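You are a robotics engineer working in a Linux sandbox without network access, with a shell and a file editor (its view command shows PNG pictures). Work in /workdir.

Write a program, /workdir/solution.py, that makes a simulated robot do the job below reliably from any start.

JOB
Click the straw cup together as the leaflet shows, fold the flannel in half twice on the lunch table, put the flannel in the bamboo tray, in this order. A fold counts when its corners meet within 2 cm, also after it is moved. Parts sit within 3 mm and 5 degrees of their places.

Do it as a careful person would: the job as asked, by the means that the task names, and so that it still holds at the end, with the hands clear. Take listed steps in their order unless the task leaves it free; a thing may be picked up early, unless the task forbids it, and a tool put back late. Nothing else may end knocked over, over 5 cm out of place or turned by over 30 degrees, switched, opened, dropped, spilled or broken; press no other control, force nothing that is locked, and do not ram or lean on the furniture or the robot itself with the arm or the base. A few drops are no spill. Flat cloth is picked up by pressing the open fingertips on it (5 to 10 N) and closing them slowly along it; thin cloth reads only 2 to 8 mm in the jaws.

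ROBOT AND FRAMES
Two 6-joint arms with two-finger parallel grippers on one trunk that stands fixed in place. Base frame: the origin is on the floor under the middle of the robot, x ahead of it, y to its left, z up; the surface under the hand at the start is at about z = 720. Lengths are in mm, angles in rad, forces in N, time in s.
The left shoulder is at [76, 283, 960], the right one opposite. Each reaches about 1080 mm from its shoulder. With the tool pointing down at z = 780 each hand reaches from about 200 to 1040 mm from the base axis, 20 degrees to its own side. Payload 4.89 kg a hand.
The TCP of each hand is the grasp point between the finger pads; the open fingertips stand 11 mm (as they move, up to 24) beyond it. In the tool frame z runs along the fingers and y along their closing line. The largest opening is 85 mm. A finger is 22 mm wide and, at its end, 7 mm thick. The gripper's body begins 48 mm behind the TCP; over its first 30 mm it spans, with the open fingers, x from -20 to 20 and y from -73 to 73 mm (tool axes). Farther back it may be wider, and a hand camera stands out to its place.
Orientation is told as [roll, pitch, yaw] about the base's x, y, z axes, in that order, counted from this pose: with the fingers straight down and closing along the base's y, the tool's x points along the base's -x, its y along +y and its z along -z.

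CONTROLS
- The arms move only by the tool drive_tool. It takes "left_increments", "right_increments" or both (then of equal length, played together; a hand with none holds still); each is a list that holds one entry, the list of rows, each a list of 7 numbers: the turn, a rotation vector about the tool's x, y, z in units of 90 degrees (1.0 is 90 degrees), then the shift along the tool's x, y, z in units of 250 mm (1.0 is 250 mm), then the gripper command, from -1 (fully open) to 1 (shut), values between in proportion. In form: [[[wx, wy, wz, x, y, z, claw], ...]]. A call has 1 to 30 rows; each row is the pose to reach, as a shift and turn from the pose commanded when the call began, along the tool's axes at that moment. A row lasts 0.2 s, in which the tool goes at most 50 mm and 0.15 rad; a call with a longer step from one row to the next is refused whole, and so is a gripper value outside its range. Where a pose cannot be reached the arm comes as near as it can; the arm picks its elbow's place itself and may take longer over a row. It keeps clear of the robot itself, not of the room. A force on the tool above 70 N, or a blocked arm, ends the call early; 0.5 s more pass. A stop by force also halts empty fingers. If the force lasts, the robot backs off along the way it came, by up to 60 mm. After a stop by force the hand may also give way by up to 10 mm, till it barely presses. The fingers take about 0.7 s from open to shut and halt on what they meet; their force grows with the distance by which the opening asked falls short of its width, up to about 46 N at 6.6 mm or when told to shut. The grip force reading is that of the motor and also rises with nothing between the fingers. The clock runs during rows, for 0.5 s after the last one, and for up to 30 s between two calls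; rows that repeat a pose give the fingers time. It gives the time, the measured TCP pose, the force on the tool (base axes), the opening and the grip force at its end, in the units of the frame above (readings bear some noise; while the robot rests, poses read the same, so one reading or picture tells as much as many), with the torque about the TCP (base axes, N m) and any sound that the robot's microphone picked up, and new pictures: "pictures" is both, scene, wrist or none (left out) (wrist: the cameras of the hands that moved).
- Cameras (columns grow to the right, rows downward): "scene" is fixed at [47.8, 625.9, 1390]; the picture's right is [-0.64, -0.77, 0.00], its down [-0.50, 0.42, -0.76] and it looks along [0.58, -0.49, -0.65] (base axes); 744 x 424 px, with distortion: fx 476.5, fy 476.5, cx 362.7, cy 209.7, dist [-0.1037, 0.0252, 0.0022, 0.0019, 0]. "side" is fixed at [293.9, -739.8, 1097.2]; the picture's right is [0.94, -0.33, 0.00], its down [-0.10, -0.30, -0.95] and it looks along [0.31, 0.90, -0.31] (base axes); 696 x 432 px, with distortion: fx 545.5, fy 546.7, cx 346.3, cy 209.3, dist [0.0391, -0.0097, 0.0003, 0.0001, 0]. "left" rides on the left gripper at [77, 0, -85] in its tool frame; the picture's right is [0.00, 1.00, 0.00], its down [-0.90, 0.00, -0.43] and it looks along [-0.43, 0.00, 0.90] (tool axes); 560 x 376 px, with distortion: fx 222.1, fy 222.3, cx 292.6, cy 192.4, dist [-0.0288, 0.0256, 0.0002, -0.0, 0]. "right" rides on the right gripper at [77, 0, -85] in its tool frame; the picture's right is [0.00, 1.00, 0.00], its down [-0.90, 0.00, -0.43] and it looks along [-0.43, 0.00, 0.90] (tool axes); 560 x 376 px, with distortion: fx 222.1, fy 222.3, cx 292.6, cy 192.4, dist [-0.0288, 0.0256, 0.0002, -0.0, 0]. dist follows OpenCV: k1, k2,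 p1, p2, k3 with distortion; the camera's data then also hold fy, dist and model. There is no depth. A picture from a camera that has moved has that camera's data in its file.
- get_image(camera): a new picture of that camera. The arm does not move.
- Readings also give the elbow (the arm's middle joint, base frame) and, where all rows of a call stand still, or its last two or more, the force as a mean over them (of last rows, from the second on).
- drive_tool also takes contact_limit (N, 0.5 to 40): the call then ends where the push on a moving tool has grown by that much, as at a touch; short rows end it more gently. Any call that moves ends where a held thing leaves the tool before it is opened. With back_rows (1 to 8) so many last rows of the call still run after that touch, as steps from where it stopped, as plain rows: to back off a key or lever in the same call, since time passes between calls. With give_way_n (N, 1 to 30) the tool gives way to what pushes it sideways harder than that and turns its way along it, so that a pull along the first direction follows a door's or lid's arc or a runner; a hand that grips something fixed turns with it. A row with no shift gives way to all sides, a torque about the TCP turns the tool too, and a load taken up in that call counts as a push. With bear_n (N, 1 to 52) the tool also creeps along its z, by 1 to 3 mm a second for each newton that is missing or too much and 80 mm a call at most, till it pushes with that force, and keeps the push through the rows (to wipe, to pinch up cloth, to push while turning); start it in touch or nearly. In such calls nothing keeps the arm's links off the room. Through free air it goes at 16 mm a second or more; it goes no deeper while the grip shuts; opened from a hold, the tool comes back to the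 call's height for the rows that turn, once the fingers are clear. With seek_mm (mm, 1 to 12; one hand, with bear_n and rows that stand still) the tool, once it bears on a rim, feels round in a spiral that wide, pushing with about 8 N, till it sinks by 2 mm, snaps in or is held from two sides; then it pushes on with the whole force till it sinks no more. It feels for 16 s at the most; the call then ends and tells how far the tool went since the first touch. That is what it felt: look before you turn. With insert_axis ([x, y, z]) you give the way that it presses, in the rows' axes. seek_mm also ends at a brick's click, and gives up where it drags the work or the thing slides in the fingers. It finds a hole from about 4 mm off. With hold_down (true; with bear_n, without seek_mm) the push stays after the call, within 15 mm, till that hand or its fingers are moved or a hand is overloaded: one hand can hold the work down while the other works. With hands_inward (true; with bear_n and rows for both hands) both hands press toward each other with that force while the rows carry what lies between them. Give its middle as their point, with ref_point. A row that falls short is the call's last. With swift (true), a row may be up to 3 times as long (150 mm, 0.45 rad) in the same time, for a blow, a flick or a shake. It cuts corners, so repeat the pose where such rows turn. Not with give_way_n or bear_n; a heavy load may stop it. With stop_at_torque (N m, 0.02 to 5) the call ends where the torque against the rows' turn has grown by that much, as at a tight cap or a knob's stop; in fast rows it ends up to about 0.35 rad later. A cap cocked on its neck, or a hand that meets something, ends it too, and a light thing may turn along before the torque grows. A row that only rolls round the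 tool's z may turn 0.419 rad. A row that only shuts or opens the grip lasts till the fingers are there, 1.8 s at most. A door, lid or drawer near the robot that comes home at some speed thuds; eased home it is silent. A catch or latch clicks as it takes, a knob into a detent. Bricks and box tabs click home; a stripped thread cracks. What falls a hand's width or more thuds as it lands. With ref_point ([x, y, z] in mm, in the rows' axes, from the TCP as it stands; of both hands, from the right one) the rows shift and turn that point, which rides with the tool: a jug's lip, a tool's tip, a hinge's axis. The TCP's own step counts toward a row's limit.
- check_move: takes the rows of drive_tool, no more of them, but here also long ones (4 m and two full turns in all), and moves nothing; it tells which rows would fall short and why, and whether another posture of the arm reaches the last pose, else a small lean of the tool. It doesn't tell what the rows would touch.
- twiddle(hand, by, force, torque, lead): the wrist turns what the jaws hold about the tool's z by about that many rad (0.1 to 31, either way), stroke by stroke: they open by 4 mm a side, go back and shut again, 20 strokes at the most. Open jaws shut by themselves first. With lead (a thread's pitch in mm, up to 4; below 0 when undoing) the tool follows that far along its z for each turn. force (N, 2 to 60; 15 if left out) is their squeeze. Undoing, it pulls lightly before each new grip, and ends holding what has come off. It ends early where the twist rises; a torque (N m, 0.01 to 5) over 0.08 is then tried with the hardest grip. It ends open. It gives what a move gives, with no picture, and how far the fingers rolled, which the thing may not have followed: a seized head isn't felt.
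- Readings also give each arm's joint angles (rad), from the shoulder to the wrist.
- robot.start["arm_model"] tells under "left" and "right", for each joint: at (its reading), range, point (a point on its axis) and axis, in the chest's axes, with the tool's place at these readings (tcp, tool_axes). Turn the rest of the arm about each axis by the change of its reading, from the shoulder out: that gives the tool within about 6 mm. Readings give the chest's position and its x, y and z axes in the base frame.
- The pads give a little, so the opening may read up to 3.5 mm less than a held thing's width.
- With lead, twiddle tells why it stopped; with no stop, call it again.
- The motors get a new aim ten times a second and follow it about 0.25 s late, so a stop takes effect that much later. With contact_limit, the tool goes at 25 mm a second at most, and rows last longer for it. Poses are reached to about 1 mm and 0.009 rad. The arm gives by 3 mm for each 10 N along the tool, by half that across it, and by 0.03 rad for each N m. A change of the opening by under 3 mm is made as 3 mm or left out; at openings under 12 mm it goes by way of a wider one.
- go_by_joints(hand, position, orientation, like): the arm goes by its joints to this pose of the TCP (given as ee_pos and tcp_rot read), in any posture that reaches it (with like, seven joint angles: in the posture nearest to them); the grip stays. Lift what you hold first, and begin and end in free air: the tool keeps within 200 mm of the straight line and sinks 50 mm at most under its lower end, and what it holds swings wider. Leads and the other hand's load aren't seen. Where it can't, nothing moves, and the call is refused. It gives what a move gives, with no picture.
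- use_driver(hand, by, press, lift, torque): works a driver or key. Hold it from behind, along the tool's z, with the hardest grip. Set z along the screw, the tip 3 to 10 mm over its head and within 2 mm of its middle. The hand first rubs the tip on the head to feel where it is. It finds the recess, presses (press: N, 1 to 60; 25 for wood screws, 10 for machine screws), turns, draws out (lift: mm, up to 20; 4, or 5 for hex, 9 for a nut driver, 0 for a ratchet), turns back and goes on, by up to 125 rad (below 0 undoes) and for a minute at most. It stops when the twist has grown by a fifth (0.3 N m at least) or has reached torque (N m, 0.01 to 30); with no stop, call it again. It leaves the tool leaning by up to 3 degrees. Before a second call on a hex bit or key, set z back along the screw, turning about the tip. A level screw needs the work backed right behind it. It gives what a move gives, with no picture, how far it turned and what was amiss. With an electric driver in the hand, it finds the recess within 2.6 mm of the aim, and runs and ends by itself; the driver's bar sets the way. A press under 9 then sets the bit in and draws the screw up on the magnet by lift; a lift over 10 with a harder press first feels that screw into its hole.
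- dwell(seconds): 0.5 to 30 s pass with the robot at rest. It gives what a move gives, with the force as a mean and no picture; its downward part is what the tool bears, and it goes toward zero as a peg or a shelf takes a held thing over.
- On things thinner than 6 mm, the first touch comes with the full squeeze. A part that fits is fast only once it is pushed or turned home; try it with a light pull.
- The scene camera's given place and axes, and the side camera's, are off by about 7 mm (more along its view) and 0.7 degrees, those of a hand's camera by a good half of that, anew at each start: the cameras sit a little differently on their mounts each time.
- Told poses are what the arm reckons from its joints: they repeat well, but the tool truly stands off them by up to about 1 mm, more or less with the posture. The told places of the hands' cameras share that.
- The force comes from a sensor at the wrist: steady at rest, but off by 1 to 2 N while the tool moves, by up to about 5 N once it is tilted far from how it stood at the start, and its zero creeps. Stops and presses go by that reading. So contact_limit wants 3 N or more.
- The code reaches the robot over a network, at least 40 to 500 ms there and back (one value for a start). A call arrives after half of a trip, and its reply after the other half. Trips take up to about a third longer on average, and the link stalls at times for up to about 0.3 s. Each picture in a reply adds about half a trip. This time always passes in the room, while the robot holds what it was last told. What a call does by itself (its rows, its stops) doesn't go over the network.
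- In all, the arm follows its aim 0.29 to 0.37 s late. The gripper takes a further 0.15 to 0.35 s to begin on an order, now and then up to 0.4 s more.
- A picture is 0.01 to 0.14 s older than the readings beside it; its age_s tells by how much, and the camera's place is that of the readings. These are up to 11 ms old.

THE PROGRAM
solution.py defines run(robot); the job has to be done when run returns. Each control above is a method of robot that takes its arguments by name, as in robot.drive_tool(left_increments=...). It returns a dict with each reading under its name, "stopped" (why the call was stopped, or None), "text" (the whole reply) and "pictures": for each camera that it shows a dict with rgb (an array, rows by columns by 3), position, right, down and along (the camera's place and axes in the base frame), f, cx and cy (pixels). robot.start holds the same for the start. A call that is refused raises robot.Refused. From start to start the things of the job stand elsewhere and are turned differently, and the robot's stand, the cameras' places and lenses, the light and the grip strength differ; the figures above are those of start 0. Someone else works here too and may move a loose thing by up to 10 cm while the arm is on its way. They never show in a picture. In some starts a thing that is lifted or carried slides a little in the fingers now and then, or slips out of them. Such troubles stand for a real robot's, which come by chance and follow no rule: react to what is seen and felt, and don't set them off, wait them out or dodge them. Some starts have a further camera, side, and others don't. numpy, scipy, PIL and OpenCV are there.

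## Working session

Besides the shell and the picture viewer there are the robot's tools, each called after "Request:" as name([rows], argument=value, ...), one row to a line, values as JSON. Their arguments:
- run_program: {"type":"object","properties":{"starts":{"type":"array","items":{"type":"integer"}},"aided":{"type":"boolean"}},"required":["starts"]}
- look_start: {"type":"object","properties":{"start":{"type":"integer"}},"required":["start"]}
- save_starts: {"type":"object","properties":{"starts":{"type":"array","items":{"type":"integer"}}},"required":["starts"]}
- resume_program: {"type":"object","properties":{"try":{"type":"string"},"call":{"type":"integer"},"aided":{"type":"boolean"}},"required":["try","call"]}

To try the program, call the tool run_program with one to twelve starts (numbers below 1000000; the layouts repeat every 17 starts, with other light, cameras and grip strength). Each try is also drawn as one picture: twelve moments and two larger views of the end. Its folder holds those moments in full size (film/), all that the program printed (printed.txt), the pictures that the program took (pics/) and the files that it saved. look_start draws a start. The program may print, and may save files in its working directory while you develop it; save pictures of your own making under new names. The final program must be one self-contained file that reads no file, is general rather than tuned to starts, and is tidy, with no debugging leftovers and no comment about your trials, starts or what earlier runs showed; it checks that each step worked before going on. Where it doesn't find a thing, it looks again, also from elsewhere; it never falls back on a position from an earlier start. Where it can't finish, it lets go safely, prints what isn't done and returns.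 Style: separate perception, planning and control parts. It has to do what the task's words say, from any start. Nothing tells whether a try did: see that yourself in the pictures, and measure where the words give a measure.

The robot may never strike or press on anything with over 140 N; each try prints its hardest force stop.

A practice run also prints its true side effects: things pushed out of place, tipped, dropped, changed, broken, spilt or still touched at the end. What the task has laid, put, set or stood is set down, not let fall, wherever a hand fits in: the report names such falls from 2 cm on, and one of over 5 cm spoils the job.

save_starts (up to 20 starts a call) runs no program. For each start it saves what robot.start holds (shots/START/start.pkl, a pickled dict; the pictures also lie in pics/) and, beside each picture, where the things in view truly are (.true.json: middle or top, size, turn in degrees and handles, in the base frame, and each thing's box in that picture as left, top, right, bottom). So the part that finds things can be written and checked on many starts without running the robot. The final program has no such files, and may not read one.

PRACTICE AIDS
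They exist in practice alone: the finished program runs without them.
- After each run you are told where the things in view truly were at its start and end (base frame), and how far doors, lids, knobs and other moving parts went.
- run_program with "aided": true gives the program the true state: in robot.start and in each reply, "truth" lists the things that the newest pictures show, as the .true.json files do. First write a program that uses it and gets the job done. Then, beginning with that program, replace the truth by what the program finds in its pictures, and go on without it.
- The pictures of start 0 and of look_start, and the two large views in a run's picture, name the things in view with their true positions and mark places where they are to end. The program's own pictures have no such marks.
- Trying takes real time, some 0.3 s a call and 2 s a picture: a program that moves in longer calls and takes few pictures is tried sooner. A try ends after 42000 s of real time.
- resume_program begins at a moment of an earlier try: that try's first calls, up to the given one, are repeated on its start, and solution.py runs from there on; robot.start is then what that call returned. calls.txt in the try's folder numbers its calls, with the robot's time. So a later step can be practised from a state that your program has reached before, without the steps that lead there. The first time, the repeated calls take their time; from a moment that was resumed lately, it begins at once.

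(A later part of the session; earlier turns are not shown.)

Request:
run_program(starts=[153,154,155,156,158,159,164,165,166,167,168,169], aided=true)

```text
start 153: the program ran to its end; ended at 320 s after 105 calls; force stops 0; side effects: none; picture: runs/029_start153/film.png
truly, at the start (base frame, mm): two-handled cup holder middle [649.0, -45.0, 756.0], turned -11.0 degrees; white cup liner middle [646.0, -169.0, 773.0], turned -93.0 degrees; purple name band middle [639.0, -264.0, 735.0], turned -93.0 degrees; blue straw middle [644.0, -342.0, 790.0], turned -93.0 degrees; yellow cup lid middle [556.0, -168.0, 742.0], turned -93.0 degrees; pink mouthpiece middle [548.0, -252.0, 743.0], turned -93.0 degrees; green straw cover middle [549.0, -322.0, 762.0], turned -93.0 degrees; flannel middle [595.0, 195.0, 738.0], its own corners [[499.0, 207.0, 723.0], [582.0, 133.0, 723.0], [771.0, 226.0, 723.0], [561.0, 301.0, 725.0]], 38% lying open; lunch table top [750.0, 100.0, 720.0], turned 180.0 degrees; cloth tray top [519.0, 421.0, 725.0], turned -70.0 degrees; bamboo tray middle [519.0, 421.0, 729.0], turned -70.0 degrees; cup parts board middle [598.0, -245.0, 742.0], turned -93.0 degrees
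truly, at the end (base frame, mm): two-handled cup holder middle [447.0, -423.0, 756.0], turned -90.0 degrees; white cup liner middle [646.0, -169.0, 773.0], turned -93.0 degrees; purple name band middle [639.0, -264.0, 735.0], turned -93.0 degrees; blue straw middle [644.0, -342.0, 790.0], turned -93.0 degrees; yellow cup lid middle [556.0, -168.0, 742.0], turned -93.0 degrees; pink mouthpiece middle [548.0, -252.0, 743.0], turned -93.0 degrees; green straw cover middle [549.0, -322.0, 762.0], turned -93.0 degrees; flannel middle [527.0, 415.0, 737.0], its own corners [[563.0, 505.0, 728.0], [544.0, 502.0, 734.0], [560.0, 495.0, 739.0], [558.0, 501.0, 733.0]], 26% lying open; lunch table top [750.0, 100.0, 720.0], turned 180.0 degrees; cloth tray top [519.0, 421.0, 725.0], turned -70.0 degrees; bamboo tray middle [519.0, 421.0, 729.0], turned -70.0 degrees; cup parts board middle [598.0, -245.0, 742.0], turned -93.0 degrees; straw cup leaflet middle [914.0, 163.0, 853.0], turned -75.0 degrees

start 154: the program ran to its end; ended at 402 s after 122 calls; force stops 0; side effects: none; picture: runs/029_start154/film.png
truly, at the start (base frame, mm): two-handled cup holder middle [673.0, -20.0, 756.0], turned 111.0 degrees; white cup liner middle [690.0, -167.0, 773.0], turned -90.0 degrees; purple name band middle [687.0, -263.0, 735.0], turned -90.0 degrees; blue straw middle [695.0, -340.0, 790.0], turned -90.0 degrees; yellow cup lid middle [600.0, -170.0, 742.0], turned -90.0 degrees; pink mouthpiece middle [595.0, -255.0, 743.0], turned -90.0 degrees; green straw cover middle [600.0, -325.0, 762.0], turned -90.0 degrees; flannel middle [645.0, 195.0, 738.0], its own corners [[549.0, 207.0, 723.0], [632.0, 133.0, 723.0], [821.0, 226.0, 723.0],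 [611.0, 301.0, 725.0]], 38% lying open; lunch table top [800.0, 100.0, 720.0], turned 180.0 degrees; cloth tray top [665.0, 436.0, 725.0], turned -86.0 degrees; bamboo tray middle [665.0, 436.0, 729.0], turned -86.0 degrees; cup parts board middle [645.0, -245.0, 742.0], turned -90.0 degrees
truly, at the end (base frame, mm): two-handled cup holder middle [497.0, -417.0, 756.0], turned 90.0 degrees; white cup liner middle [690.0, -167.0, 773.0], turned -90.0 degrees; purple name band middle [687.0, -263.0, 735.0], turned -90.0 degrees; blue straw middle [695.0, -340.0, 790.0], turned -90.0 degrees; yellow cup lid middle [600.0, -170.0, 742.0], turned -90.0 degrees; pink mouthpiece middle [595.0, -255.0, 743.0], turned -90.0 degrees; green straw cover middle [600.0, -325.0, 762.0], turned -90.0 degrees; flannel middle [646.0, 434.0, 738.0], its own corners [[698.0, 511.0, 729.0], [715.0, 510.0, 737.0], [696.0, 513.0, 746.0], [703.0, 500.0, 728.0]], 28% lying open; lunch table top [800.0, 100.0, 720.0], turned 180.0 degrees; cloth tray top [665.0, 436.0, 725.0], turned -86.0 degrees; bamboo tray middle [665.0, 436.0, 729.0], turned -86.0 degrees; cup parts board middle [645.0, -245.0, 742.0], turned -90.0 degrees

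start 155: the program ran to its end; ended at 285 s after 99 calls; force stops 0; side effects: none; picture: runs/029_start155/film.png
truly, at the start (base frame, mm): two-handled cup holder middle [623.0, -55.0, 756.0], turned -2.0 degrees; white cup liner middle [590.0, -217.0, 773.0], turned -90.0 degrees; purple name band middle [587.0, -313.0, 735.0], turned -90.0 degrees; blue straw middle [595.0, -390.0, 790.0], turned -90.0 degrees; yellow cup lid middle [500.0, -220.0, 742.0], turned -90.0 degrees; pink mouthpiece middle [495.0, -305.0, 743.0], turned -90.0 degrees; green straw cover middle [500.0, -375.0, 762.0], turned -90.0 degrees; flannel middle [545.0, 143.0, 740.0], its own corners [[450.0, 157.0, 723.0], [532.0, 83.0, 723.0], [719.0, 176.0, 723.0], [507.0, 241.0, 757.0]], 35% lying open; lunch table top [700.0, 50.0, 720.0], turned 180.0 degrees; cloth tray top [563.0, 322.0, 725.0], turned -93.0 degrees; cup parts board middle [545.0, -295.0, 742.0], turned -90.0 degrees; straw cup leaflet middle [868.0, 147.0, 853.0], turned -104.0 degrees; bamboo tray middle [563.0, 322.0, 729.0], turned -93.0 degrees
truly, at the end (base frame, mm): two-handled cup holder middle [396.0, -468.0, 756.0], turned -90.0 degrees; white cup liner middle [590.0, -217.0, 773.0], turned -90.0 degrees; purple name band middle [587.0, -313.0, 735.0], turned -90.0 degrees; blue straw middle [595.0, -390.0, 790.0], turned -90.0 degrees; yellow cup lid middle [500.0, -220.0, 742.0], turned -90.0 degrees; pink mouthpiece middle [495.0, -305.0, 743.0], turned -90.0 degrees; green straw cover middle [500.0, -375.0, 762.0], turned -90.0 degrees; flannel middle [549.0, 316.0, 738.0], its own corners [[616.0, 374.0, 728.0], [616.0, 385.0, 747.0], [630.0, 369.0, 732.0], [616.0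, 377.0, 736.0]], 27% lying open; lunch table top [700.0, 50.0, 720.0], turned 180.0 degrees; cloth tray top [563.0, 322.0, 725.0], turned -93.0 degrees; bamboo tray middle [563.0, 322.0, 729.0], turned -93.0 degrees; cup parts board middle [545.0, -295.0, 742.0], turned -90.0 degrees; straw cup leaflet middle [868.0, 147.0, 853.0], turned -104.0 degrees

start 156: the program ran to its end; ended at 320 s after 98 calls; force stops 0; side effects: none; picture: runs/029_start156/film.png
truly, at the start (base frame, mm): two-handled cup holder middle [764.0, -62.0, 756.0], turned -139.0 degrees; white cup liner middle [761.0, -222.0, 773.0], turned -95.0 degrees; purple name band middle [750.0, -317.0, 735.0], turned -95.0 degrees; blue straw middle [752.0, -395.0, 790.0], turned -95.0 degrees; yellow cup lid middle [671.0, -218.0, 742.0], turned -95.0 degrees; pink mouthpiece middle [659.0, -302.0, 743.0], turned -95.0 degrees; green straw cover middle [658.0, -372.0, 762.0], turned -95.0 degrees; flannel middle [695.0, 145.0, 738.0], its own corners [[599.0, 157.0, 723.0], [682.0, 83.0, 723.0], [871.0, 176.0, 723.0], [661.0, 251.0, 725.0]], 38% lying open; lunch table top [850.0, 50.0, 720.0], turned 180.0 degrees; cloth tray top [612.0, 354.0, 725.0], turned -65.0 degrees; cup parts board middle [710.0, -296.0, 742.0], turned -95.0 degrees; bamboo tray middle [612.0, 354.0, 729.0], turned -65.0 degrees
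truly, at the end (base frame, mm): two-handled cup holder middle [547.0, -477.0, 756.0], turned -90.0 degrees; white cup liner middle [761.0, -222.0, 773.0], turned -95.0 degrees; purple name band middle [750.0, -317.0, 735.0], turned -95.0 degrees; blue straw middle [752.0, -395.0, 790.0], turned -95.0 degrees; yellow cup lid middle [671.0, -218.0, 742.0], turned -95.0 degrees; pink mouthpiece middle [659.0, -302.0, 743.0], turned -95.0 degrees; green straw cover middle [658.0, -372.0, 762.0], turned -95.0 degrees; flannel middle [615.0, 355.0, 738.0], its own corners [[635.0, 452.0, 728.0], [636.0, 443.0, 743.0], [639.0, 442.0, 737.0], [632.0, 443.0, 734.0]], 27% lying open; lunch table top [850.0, 50.0, 720.0], turned 180.0 degrees; cloth tray top [612.0, 354.0, 725.0], turned -65.0 degrees; bamboo tray middle [612.0, 354.0, 729.0], turned -65.0 degrees; cup parts board middle [710.0, -296.0, 742.0], turned -95.0 degrees

start 158: the program ran to its end; ended at 336 s after 104 calls; force stops 0; side effects: none; picture: runs/029_start158/film.png
truly, at the start (base frame, mm): two-handled cup holder middle [703.0, -32.0, 756.0], turned 85.0 degrees; white cup liner middle [746.0, -168.0, 773.0], turned -94.0 degrees; purple name band middle [736.0, -263.0, 735.0], turned -94.0 degrees; blue straw middle [739.0, -341.0, 790.0], turned -94.0 degrees; yellow cup lid middle [656.0, -165.0, 742.0], turned -94.0 degrees; pink mouthpiece middle [645.0, -249.0, 743.0], turned -94.0 degrees; green straw cover middle [645.0, -319.0, 762.0], turned -94.0 degrees; flannel middle [696.0, 194.0, 739.0], its own corners [[600.0, 207.0, 723.0], [682.0, 133.0, 723.0], [871.0, 224.0, 723.0], [663.0, 288.0, 757.0]], 36% lying open; lunch table top [850.0, 100.0, 720.0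], turned 180.0 degrees; cloth tray top [705.0, 381.0, 725.0], turned -86.0 degrees; cup parts board middle [696.0, -243.0, 742.0], turned -94.0 degrees; bamboo tray middle [705.0, 381.0, 729.0], turned -86.0 degrees
truly, at the end (base frame, mm): two-handled cup holder middle [547.0, -423.0, 756.0], turned 90.0 degrees; white cup liner middle [746.0, -168.0, 773.0], turned -94.0 degrees; purple name band middle [736.0, -263.0, 735.0], turned -94.0 degrees; blue straw middle [739.0, -341.0, 790.0], turned -94.0 degrees; yellow cup lid middle [656.0, -165.0, 742.0], turned -94.0 degrees; pink mouthpiece middle [645.0, -249.0, 743.0], turned -94.0 degrees; green straw cover middle [645.0, -319.0, 762.0], turned -94.0 degrees; flannel middle [692.0, 376.0, 737.0], its own corners [[764.0, 439.0, 728.0], [745.0, 455.0, 741.0], [765.0, 435.0, 737.0], [757.0, 438.0, 733.0]], 28% lying open; lunch table top [850.0, 100.0, 720.0], turned 180.0 degrees; cloth tray top [705.0, 381.0, 725.0], turned -86.0 degrees; bamboo tray middle [705.0, 381.0, 729.0], turned -86.0 degrees; cup parts board middle [696.0, -243.0, 742.0], turned -94.0 degrees; straw cup leaflet middle [1005.0, 68.0, 853.0], turned -102.0 degrees

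start 159: the program ran to its end; ended at 307 s after 97 calls; force stops 0; side effects: none; picture: runs/029_start159/film.png
truly, at the start (base frame, mm): two-handled cup holder middle [713.0, -18.0, 756.0], turned 83.0 degrees; white cup liner middle [745.0, -168.0, 773.0], turned -84.0 degrees; purple name band middle [751.0, -263.0, 735.0], turned -84.0 degrees; blue straw middle [767.0, -339.0, 790.0], turned -84.0 degrees; yellow cup lid middle [656.0, -179.0, 742.0], turned -84.0 degrees; pink mouthpiece middle [577.0, -191.0, 728.0], turned -60.0 degrees; green straw cover middle [671.0, -334.0, 762.0], turned -84.0 degrees; flannel middle [695.0, 195.0, 738.0], its own corners [[599.0, 207.0, 723.0], [682.0, 133.0, 723.0], [871.0, 226.0, 723.0], [665.0, 300.0, 724.0]], 37% lying open; lunch table top [850.0, 100.0, 720.0], turned 180.0 degrees; cloth tray top [651.0, 406.0, 725.0], turned -83.0 degrees; cup parts board middle [708.0, -250.0, 742.0], turned -84.0 degrees; bamboo tray middle [651.0, 406.0, 729.0], turned -83.0 degrees
truly, at the end (base frame, mm): two-handled cup holder middle [547.0, -433.0, 756.0], turned 90.0 degrees; white cup liner middle [745.0, -168.0, 773.0], turned -84.0 degrees; purple name band middle [751.0, -263.0, 735.0], turned -84.0 degrees; blue straw middle [767.0, -339.0, 790.0], turned -84.0 degrees; yellow cup lid middle [656.0, -179.0, 742.0], turned -84.0 degrees; pink mouthpiece middle [577.0, -191.0, 728.0], turned -60.0 degrees; green straw cover middle [671.0, -334.0, 762.0], turned -84.0 degrees; flannel middle [653.0, 401.0, 737.0], its own corners [[696.0, 484.0, 728.0], [697.0, 478.0, 750.0], [698.0, 483.0, 739.0], [694.0, 483.0, 734.0]], 25% lying open; lunch table top [850.0, 100.0, 720.0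], turned 180.0 degrees; cloth tray top [651.0, 406.0, 725.0], turned -83.0 degrees; bamboo tray middle [651.0, 406.0, 729.0], turned -83.0 degrees; cup parts board middle [708.0, -250.0, 742.0], turned -84.0 degrees; straw cup leaflet middle [1029.0, 120.0, 853.0], turned -104.0 degrees

start 164: the program ran to its end; ended at 320 s after 98 calls; force stops 0; side effects: none; picture: runs/029_start164/film.png
truly, at the start (base frame, mm): two-handled cup holder middle [714.0, -121.0, 756.0], turned 93.0 degrees; white cup liner middle [740.0, -267.0, 773.0], turned -90.0 degrees; purple name band middle [737.0, -363.0, 735.0], turned -90.0 degrees; blue straw middle [745.0, -440.0, 790.0], turned -90.0 degrees; yellow cup lid middle [650.0, -270.0, 742.0], turned -90.0 degrees; pink mouthpiece middle [645.0, -355.0, 743.0], turned -90.0 degrees; green straw cover middle [650.0, -425.0, 762.0], turned -90.0 degrees; flannel middle [695.0, 95.0, 738.0], its own corners [[599.0, 107.0, 723.0], [682.0, 33.0, 723.0], [871.0, 126.0, 723.0], [661.0, 201.0, 725.0]], 38% lying open; lunch table top [850.0, 0.0, 720.0], turned 180.0 degrees; cloth tray top [718.0, 350.0, 725.0], turned -112.0 degrees; bamboo tray middle [718.0, 350.0, 729.0], turned -112.0 degrees; cup parts board middle [695.0, -345.0, 742.0], turned -90.0 degrees; straw cup leaflet middle [1015.0, -1.0, 853.0], turned -80.0 degrees
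truly, at the end (base frame, mm): two-handled cup holder middle [547.0, -525.0, 756.0], turned 90.0 degrees; white cup liner middle [740.0, -267.0, 773.0], turned -90.0 degrees; purple name band middle [737.0, -363.0, 735.0], turned -90.0 degrees; blue straw middle [745.0, -440.0, 790.0], turned -90.0 degrees; yellow cup lid middle [650.0, -270.0, 742.0], turned -90.0 degrees; pink mouthpiece middle [645.0, -355.0, 743.0], turned -90.0 degrees; green straw cover middle [650.0, -425.0, 762.0], turned -90.0 degrees; flannel middle [723.0, 347.0, 740.0], its own corners [[695.0, 440.0, 728.0], [680.0, 426.0, 749.0], [687.0, 432.0, 739.0], [690.0, 436.0, 733.0]], 26% lying open; lunch table top [850.0, 0.0, 720.0], turned 180.0 degrees; cloth tray top [718.0, 350.0, 725.0], turned -112.0 degrees; bamboo tray middle [718.0, 350.0, 729.0], turned -112.0 degrees; cup parts board middle [695.0, -345.0, 742.0], turned -90.0 degrees; straw cup leaflet middle [1015.0, -1.0, 853.0], turned -80.0 degrees

start 165: the program ran to its end; ended at 403 s after 133 calls; force stops 1, the hardest at 84 N; side effects: face cloth is still touched; picture: runs/029_start165/film.png
truly, at the start (base frame, mm): two-handled cup holder middle [682.0, 9.0, 756.0], turned -168.0 degrees; white cup liner middle [690.0, -117.0, 773.0], turned -90.0 degrees; purple name band middle [687.0, -213.0, 735.0], turned -90.0 degrees; blue straw middle [695.0, -290.0, 790.0], turned -90.0 degrees; yellow cup lid middle [600.0, -120.0, 742.0], turned -90.0 degrees; pink mouthpiece middle [595.0, -205.0, 743.0], turned -90.0 degrees; green straw cover middle [600.0, -275.0, 762.0], turned -90.0 degrees; flannel middle [645.0, 245.0, 740.0], its own corners [[550.0, 258.0, 723.0], [632.0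, 183.0, 723.0], [820.0, 278.0, 723.0], [613.0, 352.0, 741.0]], 37% lying open; lunch table top [800.0, 150.0, 720.0], turned 180.0 degrees; cloth tray top [576.0, 444.0, 725.0], turned -111.0 degrees; cup parts board middle [645.0, -195.0, 742.0], turned -90.0 degrees; bamboo tray middle [576.0, 444.0, 729.0], turned -111.0 degrees; straw cup leaflet middle [982.0, 232.0, 853.0], turned -81.0 degrees
truly, at the end (base frame, mm): two-handled cup holder middle [497.0, -366.0, 756.0], turned -90.0 degrees; white cup liner middle [690.0, -117.0, 773.0], turned -90.0 degrees; purple name band middle [687.0, -213.0, 735.0], turned -90.0 degrees; blue straw middle [695.0, -290.0, 790.0], turned -90.0 degrees; yellow cup lid middle [600.0, -120.0, 742.0], turned -90.0 degrees; pink mouthpiece middle [595.0, -205.0, 743.0], turned -90.0 degrees; green straw cover middle [600.0, -275.0, 762.0], turned -90.0 degrees; flannel middle [527.0, 56.0, 741.0], its own corners [[522.0, 89.0, 722.0], [528.0, 108.0, 731.0], [538.0, 83.0, 722.0], [530.0, 25.0, 723.0]], 18% lying open; lunch table top [800.0, 150.0, 720.0], turned 180.0 degrees; cloth tray top [576.0, 444.0, 725.0], turned -111.0 degrees; cup parts board middle [645.0, -195.0, 742.0], turned -90.0 degrees; bamboo tray middle [576.0, 444.0, 729.0], turned -111.0 degrees

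start 166: the program ran to its end; ended at 321 s after 98 calls; force stops 0; side effects: none; picture: runs/029_start166/film.png
truly, at the start (base frame, mm): two-handled cup holder middle [603.0, -72.0, 756.0], turned 84.0 degrees; white cup liner middle [640.0, -217.0, 773.0], turned -90.0 degrees; purple name band middle [637.0, -313.0, 735.0], turned -90.0 degrees; blue straw middle [645.0, -390.0, 790.0], turned -90.0 degrees; yellow cup lid middle [550.0, -220.0, 742.0], turned -90.0 degrees; pink mouthpiece middle [545.0, -305.0, 743.0], turned -90.0 degrees; green straw cover middle [550.0, -375.0, 762.0], turned -90.0 degrees; flannel middle [595.0, 145.0, 738.0], its own corners [[499.0, 157.0, 723.0], [582.0, 83.0, 723.0], [771.0, 176.0, 723.0], [561.0, 251.0, 725.0]], 38% lying open; lunch table top [750.0, 50.0, 720.0], turned 180.0 degrees; cloth tray top [535.0, 386.0, 725.0], turned -96.0 degrees; cup parts board middle [595.0, -295.0, 742.0], turned -90.0 degrees; bamboo tray middle [535.0, 386.0, 729.0], turned -96.0 degrees
truly, at the end (base frame, mm): two-handled cup holder middle [447.0, -470.0, 756.0], turned 90.0 degrees; white cup liner middle [640.0, -217.0, 773.0], turned -90.0 degrees; purple name band middle [637.0, -313.0, 735.0], turned -90.0 degrees; blue straw middle [645.0, -390.0, 790.0], turned -90.0 degrees; yellow cup lid middle [550.0, -220.0, 742.0], turned -90.0 degrees; pink mouthpiece middle [545.0, -305.0, 743.0], turned -90.0 degrees; green straw cover middle [550.0, -375.0, 762.0], turned -90.0 degrees; flannel middle [538.0, 383.0, 736.0], its own corners [[605.0, 446.0, 728.0], [594.0, 451.0, 746.0], [610.0, 445.0, 740.0], [608.0, 451.0, 733.0]], 27% lying open; lunch table top [750.0, 50.0, 720.0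], turned 180.0 degrees; cloth tray top [535.0, 386.0, 725.0], turned -96.0 degrees; bamboo tray middle [535.0, 386.0, 729.0], turned -96.0 degrees; cup parts board middle [595.0, -295.0, 742.0], turned -90.0 degrees

start 167: the program ran to its end; ended at 400 s after 133 calls; force stops 0; side effects: none; picture: runs/029_start167/film.png
truly, at the start (base frame, mm): two-handled cup holder middle [623.0, -137.0, 756.0], turned 17.0 degrees; white cup liner middle [640.0, -267.0, 773.0], turned -90.0 degrees; purple name band middle [637.0, -363.0, 735.0], turned -90.0 degrees; blue straw middle [645.0, -440.0, 790.0], turned -90.0 degrees; yellow cup lid middle [550.0, -270.0, 742.0], turned -90.0 degrees; pink mouthpiece middle [699.0, -269.0, 728.0], turned -23.0 degrees; green straw cover middle [550.0, -425.0, 762.0], turned -90.0 degrees; flannel middle [596.0, 94.0, 739.0], its own corners [[500.0, 107.0, 723.0], [582.0, 33.0, 723.0], [770.0, 128.0, 723.0], [566.0, 199.0, 724.0]], 36% lying open; lunch table top [750.0, 0.0, 720.0], turned 180.0 degrees; cloth tray top [584.0, 306.0, 725.0], turned -105.0 degrees; bamboo tray middle [584.0, 306.0, 729.0], turned -105.0 degrees; straw cup leaflet middle [914.0, 86.0, 853.0], turned -83.0 degrees; cup parts board middle [595.0, -345.0, 742.0], turned -90.0 degrees
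truly, at the end (base frame, mm): two-handled cup holder middle [447.0, -514.0, 756.0], turned 90.0 degrees; white cup liner middle [640.0, -267.0, 773.0], turned -90.0 degrees; purple name band middle [637.0, -363.0, 735.0], turned -90.0 degrees; blue straw middle [645.0, -440.0, 790.0], turned -90.0 degrees; yellow cup lid middle [550.0, -270.0, 742.0], turned -90.0 degrees; pink mouthpiece middle [699.0, -269.0, 728.0], turned -23.0 degrees; green straw cover middle [550.0, -425.0, 762.0], turned -90.0 degrees; flannel middle [577.0, 299.0, 741.0], its own corners [[552.0, 383.0, 728.0], [540.0, 380.0, 735.0], [550.0, 389.0, 741.0], [526.0, 379.0, 747.0]], 26% lying open; lunch table top [750.0, 0.0, 720.0], turned 180.0 degrees; cloth tray top [584.0, 306.0, 725.0], turned -105.0 degrees; bamboo tray middle [584.0, 306.0, 729.0], turned -105.0 degrees; cup parts board middle [595.0, -345.0, 742.0], turned -90.0 degrees; straw cup leaflet middle [914.0, 86.0, 853.0], turned -83.0 degrees

start 168: the program ran to its end; ended at 294 s after 99 calls; force stops 0; side effects: none; picture: runs/029_start168/film.png
truly, at the start (base frame, mm): two-handled cup holder middle [709.0, -54.0, 756.0], turned 176.0 degrees; white cup liner middle [690.0, -167.0, 773.0], turned -90.0 degrees; purple name band middle [687.0, -263.0, 735.0], turned -90.0 degrees; blue straw middle [695.0, -340.0, 790.0], turned -90.0 degrees; yellow cup lid middle [600.0, -170.0, 742.0], turned -90.0 degrees; pink mouthpiece middle [595.0, -255.0, 743.0], turned -90.0 degrees; green straw cover middle [600.0, -325.0, 762.0], turned -90.0 degrees; flannel middle [645.0, 195.0, 739.0], its own corners [[550.0, 207.0, 723.0], [632.0, 133.0, 723.0], [819.0, 223.0, 723.0], [607.0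, 297.0, 740.0]], 36% lying open; lunch table top [800.0, 100.0, 720.0], turned 180.0 degrees; cloth tray top [599.0, 415.0, 725.0], turned -111.0 degrees; bamboo tray middle [599.0, 415.0, 729.0], turned -111.0 degrees; cup parts board middle [645.0, -245.0, 742.0], turned -90.0 degrees
truly, at the end (base frame, mm): two-handled cup holder middle [497.0, -415.0, 756.0], turned 90.0 degrees; white cup liner middle [690.0, -167.0, 773.0], turned -90.0 degrees; purple name band middle [687.0, -263.0, 735.0], turned -90.0 degrees; blue straw middle [695.0, -340.0, 790.0], turned -90.0 degrees; yellow cup lid middle [600.0, -170.0, 742.0], turned -90.0 degrees; pink mouthpiece middle [595.0, -255.0, 743.0], turned -90.0 degrees; green straw cover middle [600.0, -325.0, 762.0], turned -90.0 degrees; flannel middle [598.0, 410.0, 738.0], its own corners [[545.0, 487.0, 728.0], [546.0, 481.0, 749.0], [566.0, 501.0, 734.0], [543.0, 483.0, 740.0]], 27% lying open; lunch table top [800.0, 100.0, 720.0], turned 180.0 degrees; cloth tray top [599.0, 415.0, 725.0], turned -111.0 degrees; bamboo tray middle [599.0, 415.0, 729.0], turned -111.0 degrees; cup parts board middle [645.0, -245.0, 742.0], turned -90.0 degrees; straw cup leaflet middle [974.0, 219.0, 853.0], turned -77.0 degrees

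start 169: the program ran to its end; ended at 279 s after 98 calls; force stops 0; side effects: none; picture: runs/029_start169/film.png
truly, at the start (base frame, mm): two-handled cup holder middle [776.0, -101.0, 756.0], turned -129.0 degrees; white cup liner middle [755.0, -272.0, 773.0], turned -96.0 degrees; purple name band middle [742.0, -367.0, 735.0], turned -96.0 degrees; blue straw middle [742.0, -444.0, 790.0], turned -96.0 degrees; yellow cup lid middle [666.0, -265.0, 742.0], turned -96.0 degrees; pink mouthpiece middle [651.0, -349.0, 743.0], turned -96.0 degrees; green straw cover middle [649.0, -419.0, 762.0], turned -96.0 degrees; flannel middle [695.0, 95.0, 738.0], its own corners [[599.0, 107.0, 723.0], [682.0, 33.0, 723.0], [871.0, 127.0, 723.0], [661.0, 202.0, 725.0]], 38% lying open; lunch table top [850.0, 0.0, 720.0], turned -180.0 degrees; cloth tray top [653.0, 338.0, 725.0], turned -57.0 degrees; bamboo tray middle [653.0, 338.0, 729.0], turned -57.0 degrees; cup parts board middle [702.0, -344.0, 742.0], turned -96.0 degrees
truly, at the end (base frame, mm): two-handled cup holder middle [547.0, -529.0, 756.0], turned -90.0 degrees; white cup liner middle [755.0, -272.0, 773.0], turned -96.0 degrees; purple name band middle [742.0, -367.0, 735.0], turned -96.0 degrees; blue straw middle [742.0, -444.0, 790.0], turned -96.0 degrees; yellow cup lid middle [666.0, -265.0, 742.0], turned -96.0 degrees; pink mouthpiece middle [651.0, -349.0, 743.0], turned -96.0 degrees; green straw cover middle [649.0, -419.0, 762.0], turned -96.0 degrees; flannel middle [652.0, 336.0, 739.0], its own corners [[657.0, 429.0, 728.0], [665.0, 428.0, 744.0], [661.0, 425.0, 738.0], [652.0, 427.0, 734.0]], 26% lying open; lunch table top [850.0, 0.0, 720.0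], turned -180.0 degrees; cloth tray top [653.0, 338.0, 725.0], turned -57.0 degrees; bamboo tray middle [653.0, 338.0, 729.0], turned -57.0 degrees; cup parts board middle [702.0, -344.0, 742.0], turned -96.0 degrees
```

```bash
cd /workdir; python3 tmp/fs2.py 029; python3 tmp/fs5.py 029 | grep "held\|seen\|opened"; grep TRAY runs/029*/log.txt | head -20; cat runs/029_start165/printed.txt
```

```text
029_start153 0DRAG_LIFT:48,PIN2:False 
   spread: (0.38 t55) (0.41 t50) f4/-0 g3.9 f4/-1 g6.9 (1.0 t14 [290,292,293,295]r8) (1.0 t14 [290,292,293,295]r8) 
   fold_o: f3/-1 f4/-0 g2.8 g0,2 s-12,30 t34 [280,141,290,144]r6 
   fold_a: f6/-1 g10.3 MAX 19 [[2,-12],[-5,-12],[5,-19]] z[3,9,14,25] t36 [146,145,138,139]r8 
   put_in: f14/1 g11.3 MAX 19 [[-1,-6],[-8,-7],[6,-18]] z[8,13,19,14] t41 [147,142,142,147]r10
029_start154 1DRAG_LIFT:48,PIN2:True,SECOND_FOLD_AIM:(-2,2) 
   spread: (0.38 t55) (0.39 t50) f10/-0 g7.5 f4/-1 g5.5 (0.89 t37 [301,289,230,304]r17) !!nnel does not lie flat 
   spread: (0.89 t37 [298,282,225,299]r21) f4/-0 g4.1 f4/-1 g4.3 (0.99 t20 [299,297,290,295]r10) (0.99 t20 [299,297,290,295]r10) 
   fold_o: f4/-1 f5/-0 g3.5 g11,5 s-6,25 t34 [289,143,305,150]r9 
   fold_a: f7/-1 g7.5 MAX 20 [[11,-4],[3,14],[4,-5]] z[3,8,11,20] t39 [160,144,147,152]r9 
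   put_in: f14/-1 g11.6 MAX 19 [[12,-4],[8,13],[14,-5]] z[8,9,17,26] t41 [150,152,148,159]r10
029_start155 2DRAG_LIFT:120,PIN2:False 
   spread: (0.35 t54) (0.42 t49) f4/-1 g3.8 f4/-1 g6.3 (0.99 t11 [294,295,298,297]r9) (0.99 t11 [294,295,298,297]r9) 
   fold_o: f5/-1 f5/-0 g2.8 g-1,4 s-12,17 t33 [281,141,299,146]r27 
   fold_a: f7/-1 g8.0 MAX 81 [[3,-8],[-5,9],[9,-71]] z[3,10,14,46] t54 [156,152,145,134]r21 
   put_in: f16/-1 g11.5 MAX 21 [[3,0],[-4,14],[11,-1]] z[8,16,12,27] t42 [152,152,157,158]r16
029_start156 3DRAG_LIFT:120,PIN2:True,SECOND_FOLD_AIM:(-2,2) 
   spread: (0.38 t55) (0.42 t51) f4/-0 g4.8 f4/-0 g5.8 (1.0 t12 [290,293,293,294]r8) (1.0 t12 [290,293,293,294]r8) 
   fold_o: f5/0 f5/0 g3.8 g-6,7 s-8,29 t22 [287,145,294,142]r9 
   fold_a: f7/-0 g8.3 MAX 7 [[-3,-6],[1,-2],[-2,-1]] z[3,8,13,28] t37 [140,153,148,141]r6 
   put_in: f14/-1 g12.8 MAX 11 [[-6,-7],[-11,-2],[-8,-4]] z[8,14,17,23] t40 [154,155,162,148]r15
029_start158 5DRAG_LIFT:48,PIN2:False 
   spread: (0.36 t55) (0.4 t51) f4/-0 g3.5 f3/-1 g4.0 (1.0 t12 [293,298,296,298]r9) (1.0 t12 [293,298,296,298]r9) 
   fold_o: f3/-1 f5/-0 g4.0 g-2,7 s-13,21 t24 [290,141,297,145]r5 
   fold_a: f6/-1 g6.8 MAX 19 [[4,-8],[0,1],[9,-16]] z[3,11,14,35] t37 [154,141,147,153]r14 
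   put_in: f13/-1 g11.5 MAX 28 [[-1,-7],[-4,1],[16,-19]] z[8,13,17,21] t40 [148,152,165,156]r22
029_start159 6DRAG_LIFT:48,PIN2:True,SECOND_FOLD_AIM:(-2,2) 
   spread: (0.37 t55) (0.38 t54) f4/0 g3.7 f5/0 g4.1 (1.0 t14 [291,295,296,288]r9) (1.0 t14 [291,295,296,288]r9) 
   fold_o: f5/0 f4/-0 g3.3 g-2,9 s-6,30 t26 [287,147,296,141]r9 
   fold_a: f7/0 g6.7 MAX 19 [[-1,-5],[-1,0],[-19,1]] z[3,8,13,24] t36 [140,146,147,141]r7 
   put_in: f14/0 g11.8 MAX 6 [[0,-2],[-2,2],[-6,-1]] z[8,14,19,30] t39 [144,147,142,141]r6
029_start164 11DRAG_LIFT:120,PIN2:False 
   spread: (0.38 t55) (0.39 t49) f5/-0 g3.7 f4/-0 g5.9 (1.0 t12 [294,298,298,298]r8) (1.0 t12 [294,298,298,298]r8) 
   fold_o: f4/-0 f5/-0 g3.0 g-3,12 s-13,29 t31 [290,148,298,145]r8 
   fold_a: f7/-0 g7.0 MAX 20 [[-2,-12],[1,-20],[-2,-17]] z[3,9,15,27] t37 [151,153,147,139]r5 
   put_in: f14/-1 g11.8 MAX 21 [[3,-6],[4,-10],[8,-19]] z[8,13,19,29] t40 [147,148,147,148]r15
029_start165 12DRAG_LIFT:120,PIN2:True,SECOND_FOLD_AIM:(-2,2) 
   spread: (0.37 t55) (0.4 t51) f5/0 g3.6 f4/-0 g6.0 (1.0 t11 [300,302,302,304]r8) (1.0 t11 [300,302,302,304]r8) 
   fold_o: f5/-0 f6/1 g2.3 g-8,3 s-15,31 t33 [296,148,304,149]r6 
   fold_a: f7/3 f7/-0 g6.8 MAX 9 [[-2,-9],[-7,-3],[-7,-4]] z[3,11,14,24] t58 [148,178,169,104]r34 !! not lie on each other 
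   spread: (0.26 t58) f14/0 g6.5 f14/-0 g10.9 !!s now the measured one 
   spread: (0.22 t70) f17/0 g12.5 f18/-1 !!!! CAP
029_start166 13DRAG_LIFT:48,PIN2:False 
   spread: (0.38 t55) (0.39 t50) f4/0 g4.7 f4/-1 g5.5 (1.0 t13 [293,297,294,298]r10) (1.0 t13 [293,297,294,298]r10) 
   fold_o: f4/-0 f5/-0 g3.9 g9,7 s-8,21 t26 [297,147,295,135]r17 
   fold_a: f7/-0 g6.2 MAX 19 [[16,-9],[14,-6],[14,-9]] z[3,3,11,30] t42 [149,134,141,136]r10 
   put_in: f14/-1 g12.9 MAX 17 [[5,3],[-1,5],[5,-11]] z[8,13,20,26] t33 [147,147,157,157]r11
029_start167 14DRAG_LIFT:48,PIN2:True,SECOND_FOLD_AIM:(-2,2) 
   spread: (0.36 t55) (0.38 t52) (0.4 t44) f16/-0 g5.6 f14/-1 g4.8 (0.61 t30) !!nnel does not lie flat 
   spread: (0.61 t30) (0.6 t32) f4/-0 g3.9 f4/-1 g5.3 (0.99 t16 [300,292,299,295]r8) (0.99 t16 [300,292,299,295]r8) 
   fold_o: f4/-1 f5/-0 g2.8 g1,-4 s-7,9 t23 [295,145,310,149]r6 
   fold_a: f7/-1 g8.7 MAX 15 [[5,-4],[-2,10],[5,-3]] z[3,10,17,28] t46 [142,145,143,148]r16 
   put_in: f13/-1 g11.5 MAX 26 [[10,-7],[4,5],[23,-14]] z[8,15,21,27] t55 [157,150,143,148]r19
029_start168 15DRAG_LIFT:120,PIN2:False 
   spread: (0.36 t55) (0.41 t51) f4/-0 g4.0 f4/-1 g7.2 (1.0 t11 [293,294,294,294]r8) (1.0 t11 [293,294,294,294]r8) 
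   fold_o: f4/-0 f5/-0 g2.3 g-1,1 s-14,24 t38 [278,143,299,142]r3 
   fold_a: f6/2 g8.5 MAX 28 [[2,-12],[-10,13],[-1,-11]] z[3,15,15,24] t41 [165,140,145,146]r10 
   put_in: f14/-1 g11.6 MAX 29 [[1,-4],[-17,18],[-2,-6]] z[8,20,14,29] t41 [170,138,142,158]r20
029_start169 16DRAG_LIFT:120,PIN2:True,SECOND_FOLD_AIM:(-2,2) 
   spread: (0.38 t55) (0.42 t51) f4/-1 g4.1 f4/-0 g5.6 (0.99 t11 [292,293,293,297]r8) (0.99 t11 [292,293,293,297]r8) 
   fold_o: f4/-0 f4/-1 g4.8 g-2,3 s-10,25 t26 [290,144,295,141]r7 
   fold_a: f7/-0 g8.4 MAX 9 [[1,-9],[4,-4],[-3,0]] z[3,8,12,30] t41 [137,153,151,138]r8 
   put_in: f13/-1 g12.5 MAX 13 [[2,-5],[-6,0],[-6,5]] z[8,14,18,24] t44 [150,145,155,142]r7
   1 held    near [[0,-1],[1,-1]]      L [2,-3,39]      g3.9   R [-2,1,20]      g2.8
   1 opened  near [[1,-1],[2,3]]       L [-32,22,12]    g52.4  R [-22,-11,14]   g52.4
   1 seen    near [[1,-1],[0,3]]       L [-32,22,9]     g85.1  R [-28,-18,13]   g85.1
   2 held    left [[0,0],[0,0]]        3rd [-46,-4,45]    top [-32,-23,20]   g10.3
   2 opened  left [[0,0],[0,0]]        3rd [-40,12,26]    top [-48,6,40]     g42.3
   2 seen    left [[0,0],[-1,0]]       3rd [-45,18,14]    top [-54,10,25]    g85.1
   1 held    near [[6,3],[2,2]]        L [0,0,38]       g2.9   R [3,2,40]       g3.5
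   1 opened  near [[6,3],[1,8]]        L [-29,23,12]    g52.8  R [-28,-16,11]   g52.8
   1 seen    near [[5,3],[1,6]]        L [-32,26,6]     g85.3  R [-32,-19,9]    g85.3
   2 held    left [[0,0],[0,-1]]       3rd [-39,8,61]     top [-34,-27,28]   g7.5
   2 opened  left [[-4,-4],[-4,-3]]    3rd [-46,67,19]    top [-46,49,22]    g64.1
   2 seen    left [[-4,-4],[-4,-2]]    3rd [-49,68,11]    top [-50,49,20]    g85.3
   1 held    near [[1,0],[0,0]]        L [3,-5,22]      g3.1   R [2,4,29]       g2.8
   1 opened  near [[2,-1],[2,7]]       L [-26,20,27]    g52.5  R [-22,-4,17]    g52.8
   1 seen    near [[2,-1],[1,5]]       L [-29,23,21]    g85.0  R [-29,-25,15]   g85.0
   2 held    left [[0,0],[0,0]]        3rd [-43,-23,39]   top [-27,-34,21]   g8.0
   2 opened  left [[-1,-1],[-1,0]]     3rd [-40,30,44]    top [-46,-52,48]   g42.0
   2 seen    left [[-1,-1],[-4,3]]     3rd [-44,40,14]    top [-46,-42,46]   g85.0
   1 held    near [[2,0],[0,0]]        L [1,-2,28]      g4.5   R [-1,2,16]      g3.8
   1 opened  near [[-4,-4],[7,-3]]     L [-28,24,19]    g52.8  R [-18,-17,26]   g52.8
   1 seen    near [[-4,-4],[6,-3]]     L [-32,24,10]    g85.1  R [-25,-23,21]   g85.1
   2 held    left [[0,0],[0,0]]        3rd [-39,8,54]     top [-34,-14,23]   g8.3
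   2 opened  left [[0,3],[1,4]]        3rd [-53,59,20]    top [-39,-1,42]    g64.0
   2 seen    left [[0,3],[-2,5]]       3rd [-53,62,13]    top [-50,63,28]    g85.1
   1 held    near [[1,-1],[0,0]]       L [3,-6,16]      g4.0   R [-7,-5,28]     g4.0
   1 opened  near [[-1,-1],[4,-3]]     L [-26,16,31]    g52.5  R [-17,-26,18]   g52.5
   1 seen    near [[-1,-1],[4,-3]]     L [-31,20,23]    g85.2  R [-28,-29,13]   g85.2
   2 held    left [[-1,-2],[-1,-2]]    3rd [-39,-6,55]    top [-33,-18,30]   g6.8
   2 opened  left [[-2,-4],[-1,-4]]    3rd [-40,18,31]    top [-53,-14,52]   g42.5
   2 seen    left [[-2,-5],[-7,0]]     3rd [-49,22,14]    top [-56,4,35]     g85.2
   1 held    near [[0,0],[3,-2]]       L [1,-2,30]      g4.1   R [-2,1,15]      g3.3
   1 opened  near [[2,-2],[3,-2]]      L [-30,24,16]    g52.9  R [-26,-17,30]   g52.9
   1 seen    near [[2,-2],[3,-2]]      L [-31,24,13]    g85.1  R [-31,-25,21]   g85.1
   2 held    left [[0,0],[0,0]]        3rd [-42,24,54]    top [-30,-15,22]   g6.7
   2 opened  left [[1,3],[0,4]]        3rd [-52,60,13]    top [-28,17,46]    g64.0
   2 seen    left [[1,4],[0,5]]        3rd [-52,62,13]    top [-34,63,24]    g84.7
   1 held    near [[0,0],[1,0]]        L [-3,1,32]      g3.7   R [-2,2,20]      g3.0
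   1 opened  near [[1,-2],[-1,0]]      L [-25,19,16]    g53.3  R [-31,-19,14]   g53.3
   1 seen    near [[1,-1],[-1,-1]]     L [-29,19,13]    g85.1  R [-35,-21,11]   g85.1
   2 held    left [[0,0],[0,0]]        3rd [-47,16,50]    top [-30,-15,20]   g7.0
   2 opened  left [[0,-1],[0,0]]       3rd [-48,7,24]     top [-45,7,42]     g42.5
   2 seen    left [[0,-1],[0,0]]       3rd [-52,7,15]     top [-49,10,27]    g85.1
   1 held    near [[3,1],[0,0]]        L [0,-3,17]      g4.4   R [-2,1,20]      g2.3
   1 opened  near [[1,-2],[2,1]]       L [-17,12,25]    g53.3  R [-13,-8,14]    g52.8
   1 seen    near [[1,-2],[2,1]]       L [-22,12,23]    g85.3  R [-19,-15,17]   g85.3
   2 held    left [[0,0],[0,0]]        3rd [-46,4,37]     top [-30,-17,15]   g6.8
   2 opened  left [[2,-4],[-3,1]]      3rd [-44,46,16]    top [-44,44,26]    g64.0
   2 seen    left [[2,-4],[-3,2]]      3rd [-44,47,14]    top [-44,46,24]    g84.8
   1 held    near [[0,0],[2,0]]        L [1,-2,29]      g3.9   R [-1,3,21]      g3.9
   1 opened  near [[-6,2],[4,4]]       L [1,8,31]       g53.0  R [-19,-9,16]    g52.6
   1 seen    near [[-6,2],[5,3]]       L [-47,26,10]    g85.0  R [-24,-26,12]   g85.0
   2 held    left [[0,0],[0,-1]]       3rd [-51,-13,44]   top [-31,-25,18]   g6.2
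   2 opened  left [[0,0],[-3,-2]]      3rd [-44,11,20]    top [-50,2,40]     g41.7
   2 seen    left [[0,0],[-6,-3]]      3rd [-55,6,11]     top [-54,3,30]     g85.0
   1 held    near [[0,0],[0,0]]        L [2,-3,17]      g3.9   R [2,4,31]       g2.8
   1 opened  near [[1,0],[-12,0]]      L [-27,21,22]    g52.9  R [-10,-1,28]    g53.2
   1 seen    near [[1,0],[-12,0]]      L [-28,22,19]    g85.1  R [-32,-41,10]   g85.1
   2 held    left [[0,-1],[-1,-2]]     3rd [-42,-9,44]    top [-38,-28,21]   g8.7
   2 opened  left [[0,-7],[-4,-4]]     3rd [-46,59,18]    top [-50,44,32]    g64.1
   2 seen    left [[0,-6],[-4,-3]]     3rd [-46,59,17]    top [-52,46,28]    g84.8
   1 held    near [[0,-1],[0,0]]       L [2,-4,21]      g3.2   R [5,5,33]       g2.3
   1 opened  near [[1,-2],[-1,9]]      L [-26,15,30]    g53.2  R [-22,-4,16]    g52.8
   1 seen    near [[0,-2],[0,6]]       L [-32,20,21]    g85.2  R [-27,-19,15]   g84.8
   2 held    left [[0,1],[0,1]]        3rd [-50,-10,39]   top [-39,-19,24]   g8.5
   2 opened  left [[0,1],[0,1]]        3rd [-46,2,63]     top [-48,-5,59]    g42.4
   2 seen    left [[0,1],[-3,3]]       3rd [-42,43,15]    top [-50,19,24]    g84.8
   1 held    near [[3,1],[0,0]]        L [-1,2,32]      g5.6   R [-2,1,16]      g4.8
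   1 opened  near [[-2,1],[3,-3]]      L [-28,27,19]    g52.4  R [-20,-19,25]   g52.4
   1 seen    near [[-2,0],[3,-3]]      L [-30,27,10]    g85.3  R [-25,-25,22]   g85.3
   2 held    left [[0,-2],[-1,-1]]     3rd [-43,11,55]    top [-35,-14,26]   g8.4
   2 opened  left [[-1,2],[-2,3]]      3rd [-54,62,17]    top [-48,56,41]    g64.8
   2 seen    left [[-1,2],[-3,3]]      3rd [-57,61,12]    top [-50,65,30]    g85.3
runs/029_start153/log.txt:   TRAY [519.0, 421.0, 729.0]
runs/029_start153/log.txt:   TRAY [519.0, 421.0, 729.0]
runs/029_start153/log.txt:   TRAY [519.0, 421.0, 729.0]
runs/029_start153/log.txt:   TRAY [519.0, 421.0, 729.0]
runs/029_start154/log.txt:   TRAY [665.0, 436.0, 729.0]
runs/029_start154/log.txt:   TRAY [665.0, 436.0, 729.0]
runs/029_start154/log.txt:   TRAY [665.0, 436.0, 729.0]
runs/029_start154/log.txt:   TRAY [665.0, 436.0, 729.0]
runs/029_start155/log.txt:   TRAY [563.0, 322.0, 729.0]
runs/029_start155/log.txt:   TRAY [563.0, 322.0, 729.0]
runs/029_start155/log.txt:   TRAY [563.0, 322.0, 729.0]
runs/029_start155/log.txt:   TRAY [563.0, 322.0, 729.0]
runs/029_start156/log.txt:   TRAY [612.0, 354.0, 729.0]
runs/029_start156/log.txt:   TRAY [612.0, 354.0, 729.0]
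runs/029_start156/log.txt:   TRAY [612.0, 354.0, 729.0]
runs/029_start156/log.txt:   TRAY [612.0, 354.0, 729.0]
runs/029_start158/log.txt:   TRAY [705.0, 381.0, 729.0]
runs/029_start158/log.txt:   TRAY [705.0, 381.0, 729.0]
runs/029_start158/log.txt:   TRAY [705.0, 381.0, 729.0]
runs/029_start158/log.txt:   TRAY [705.0, 381.0, 729.0]
```

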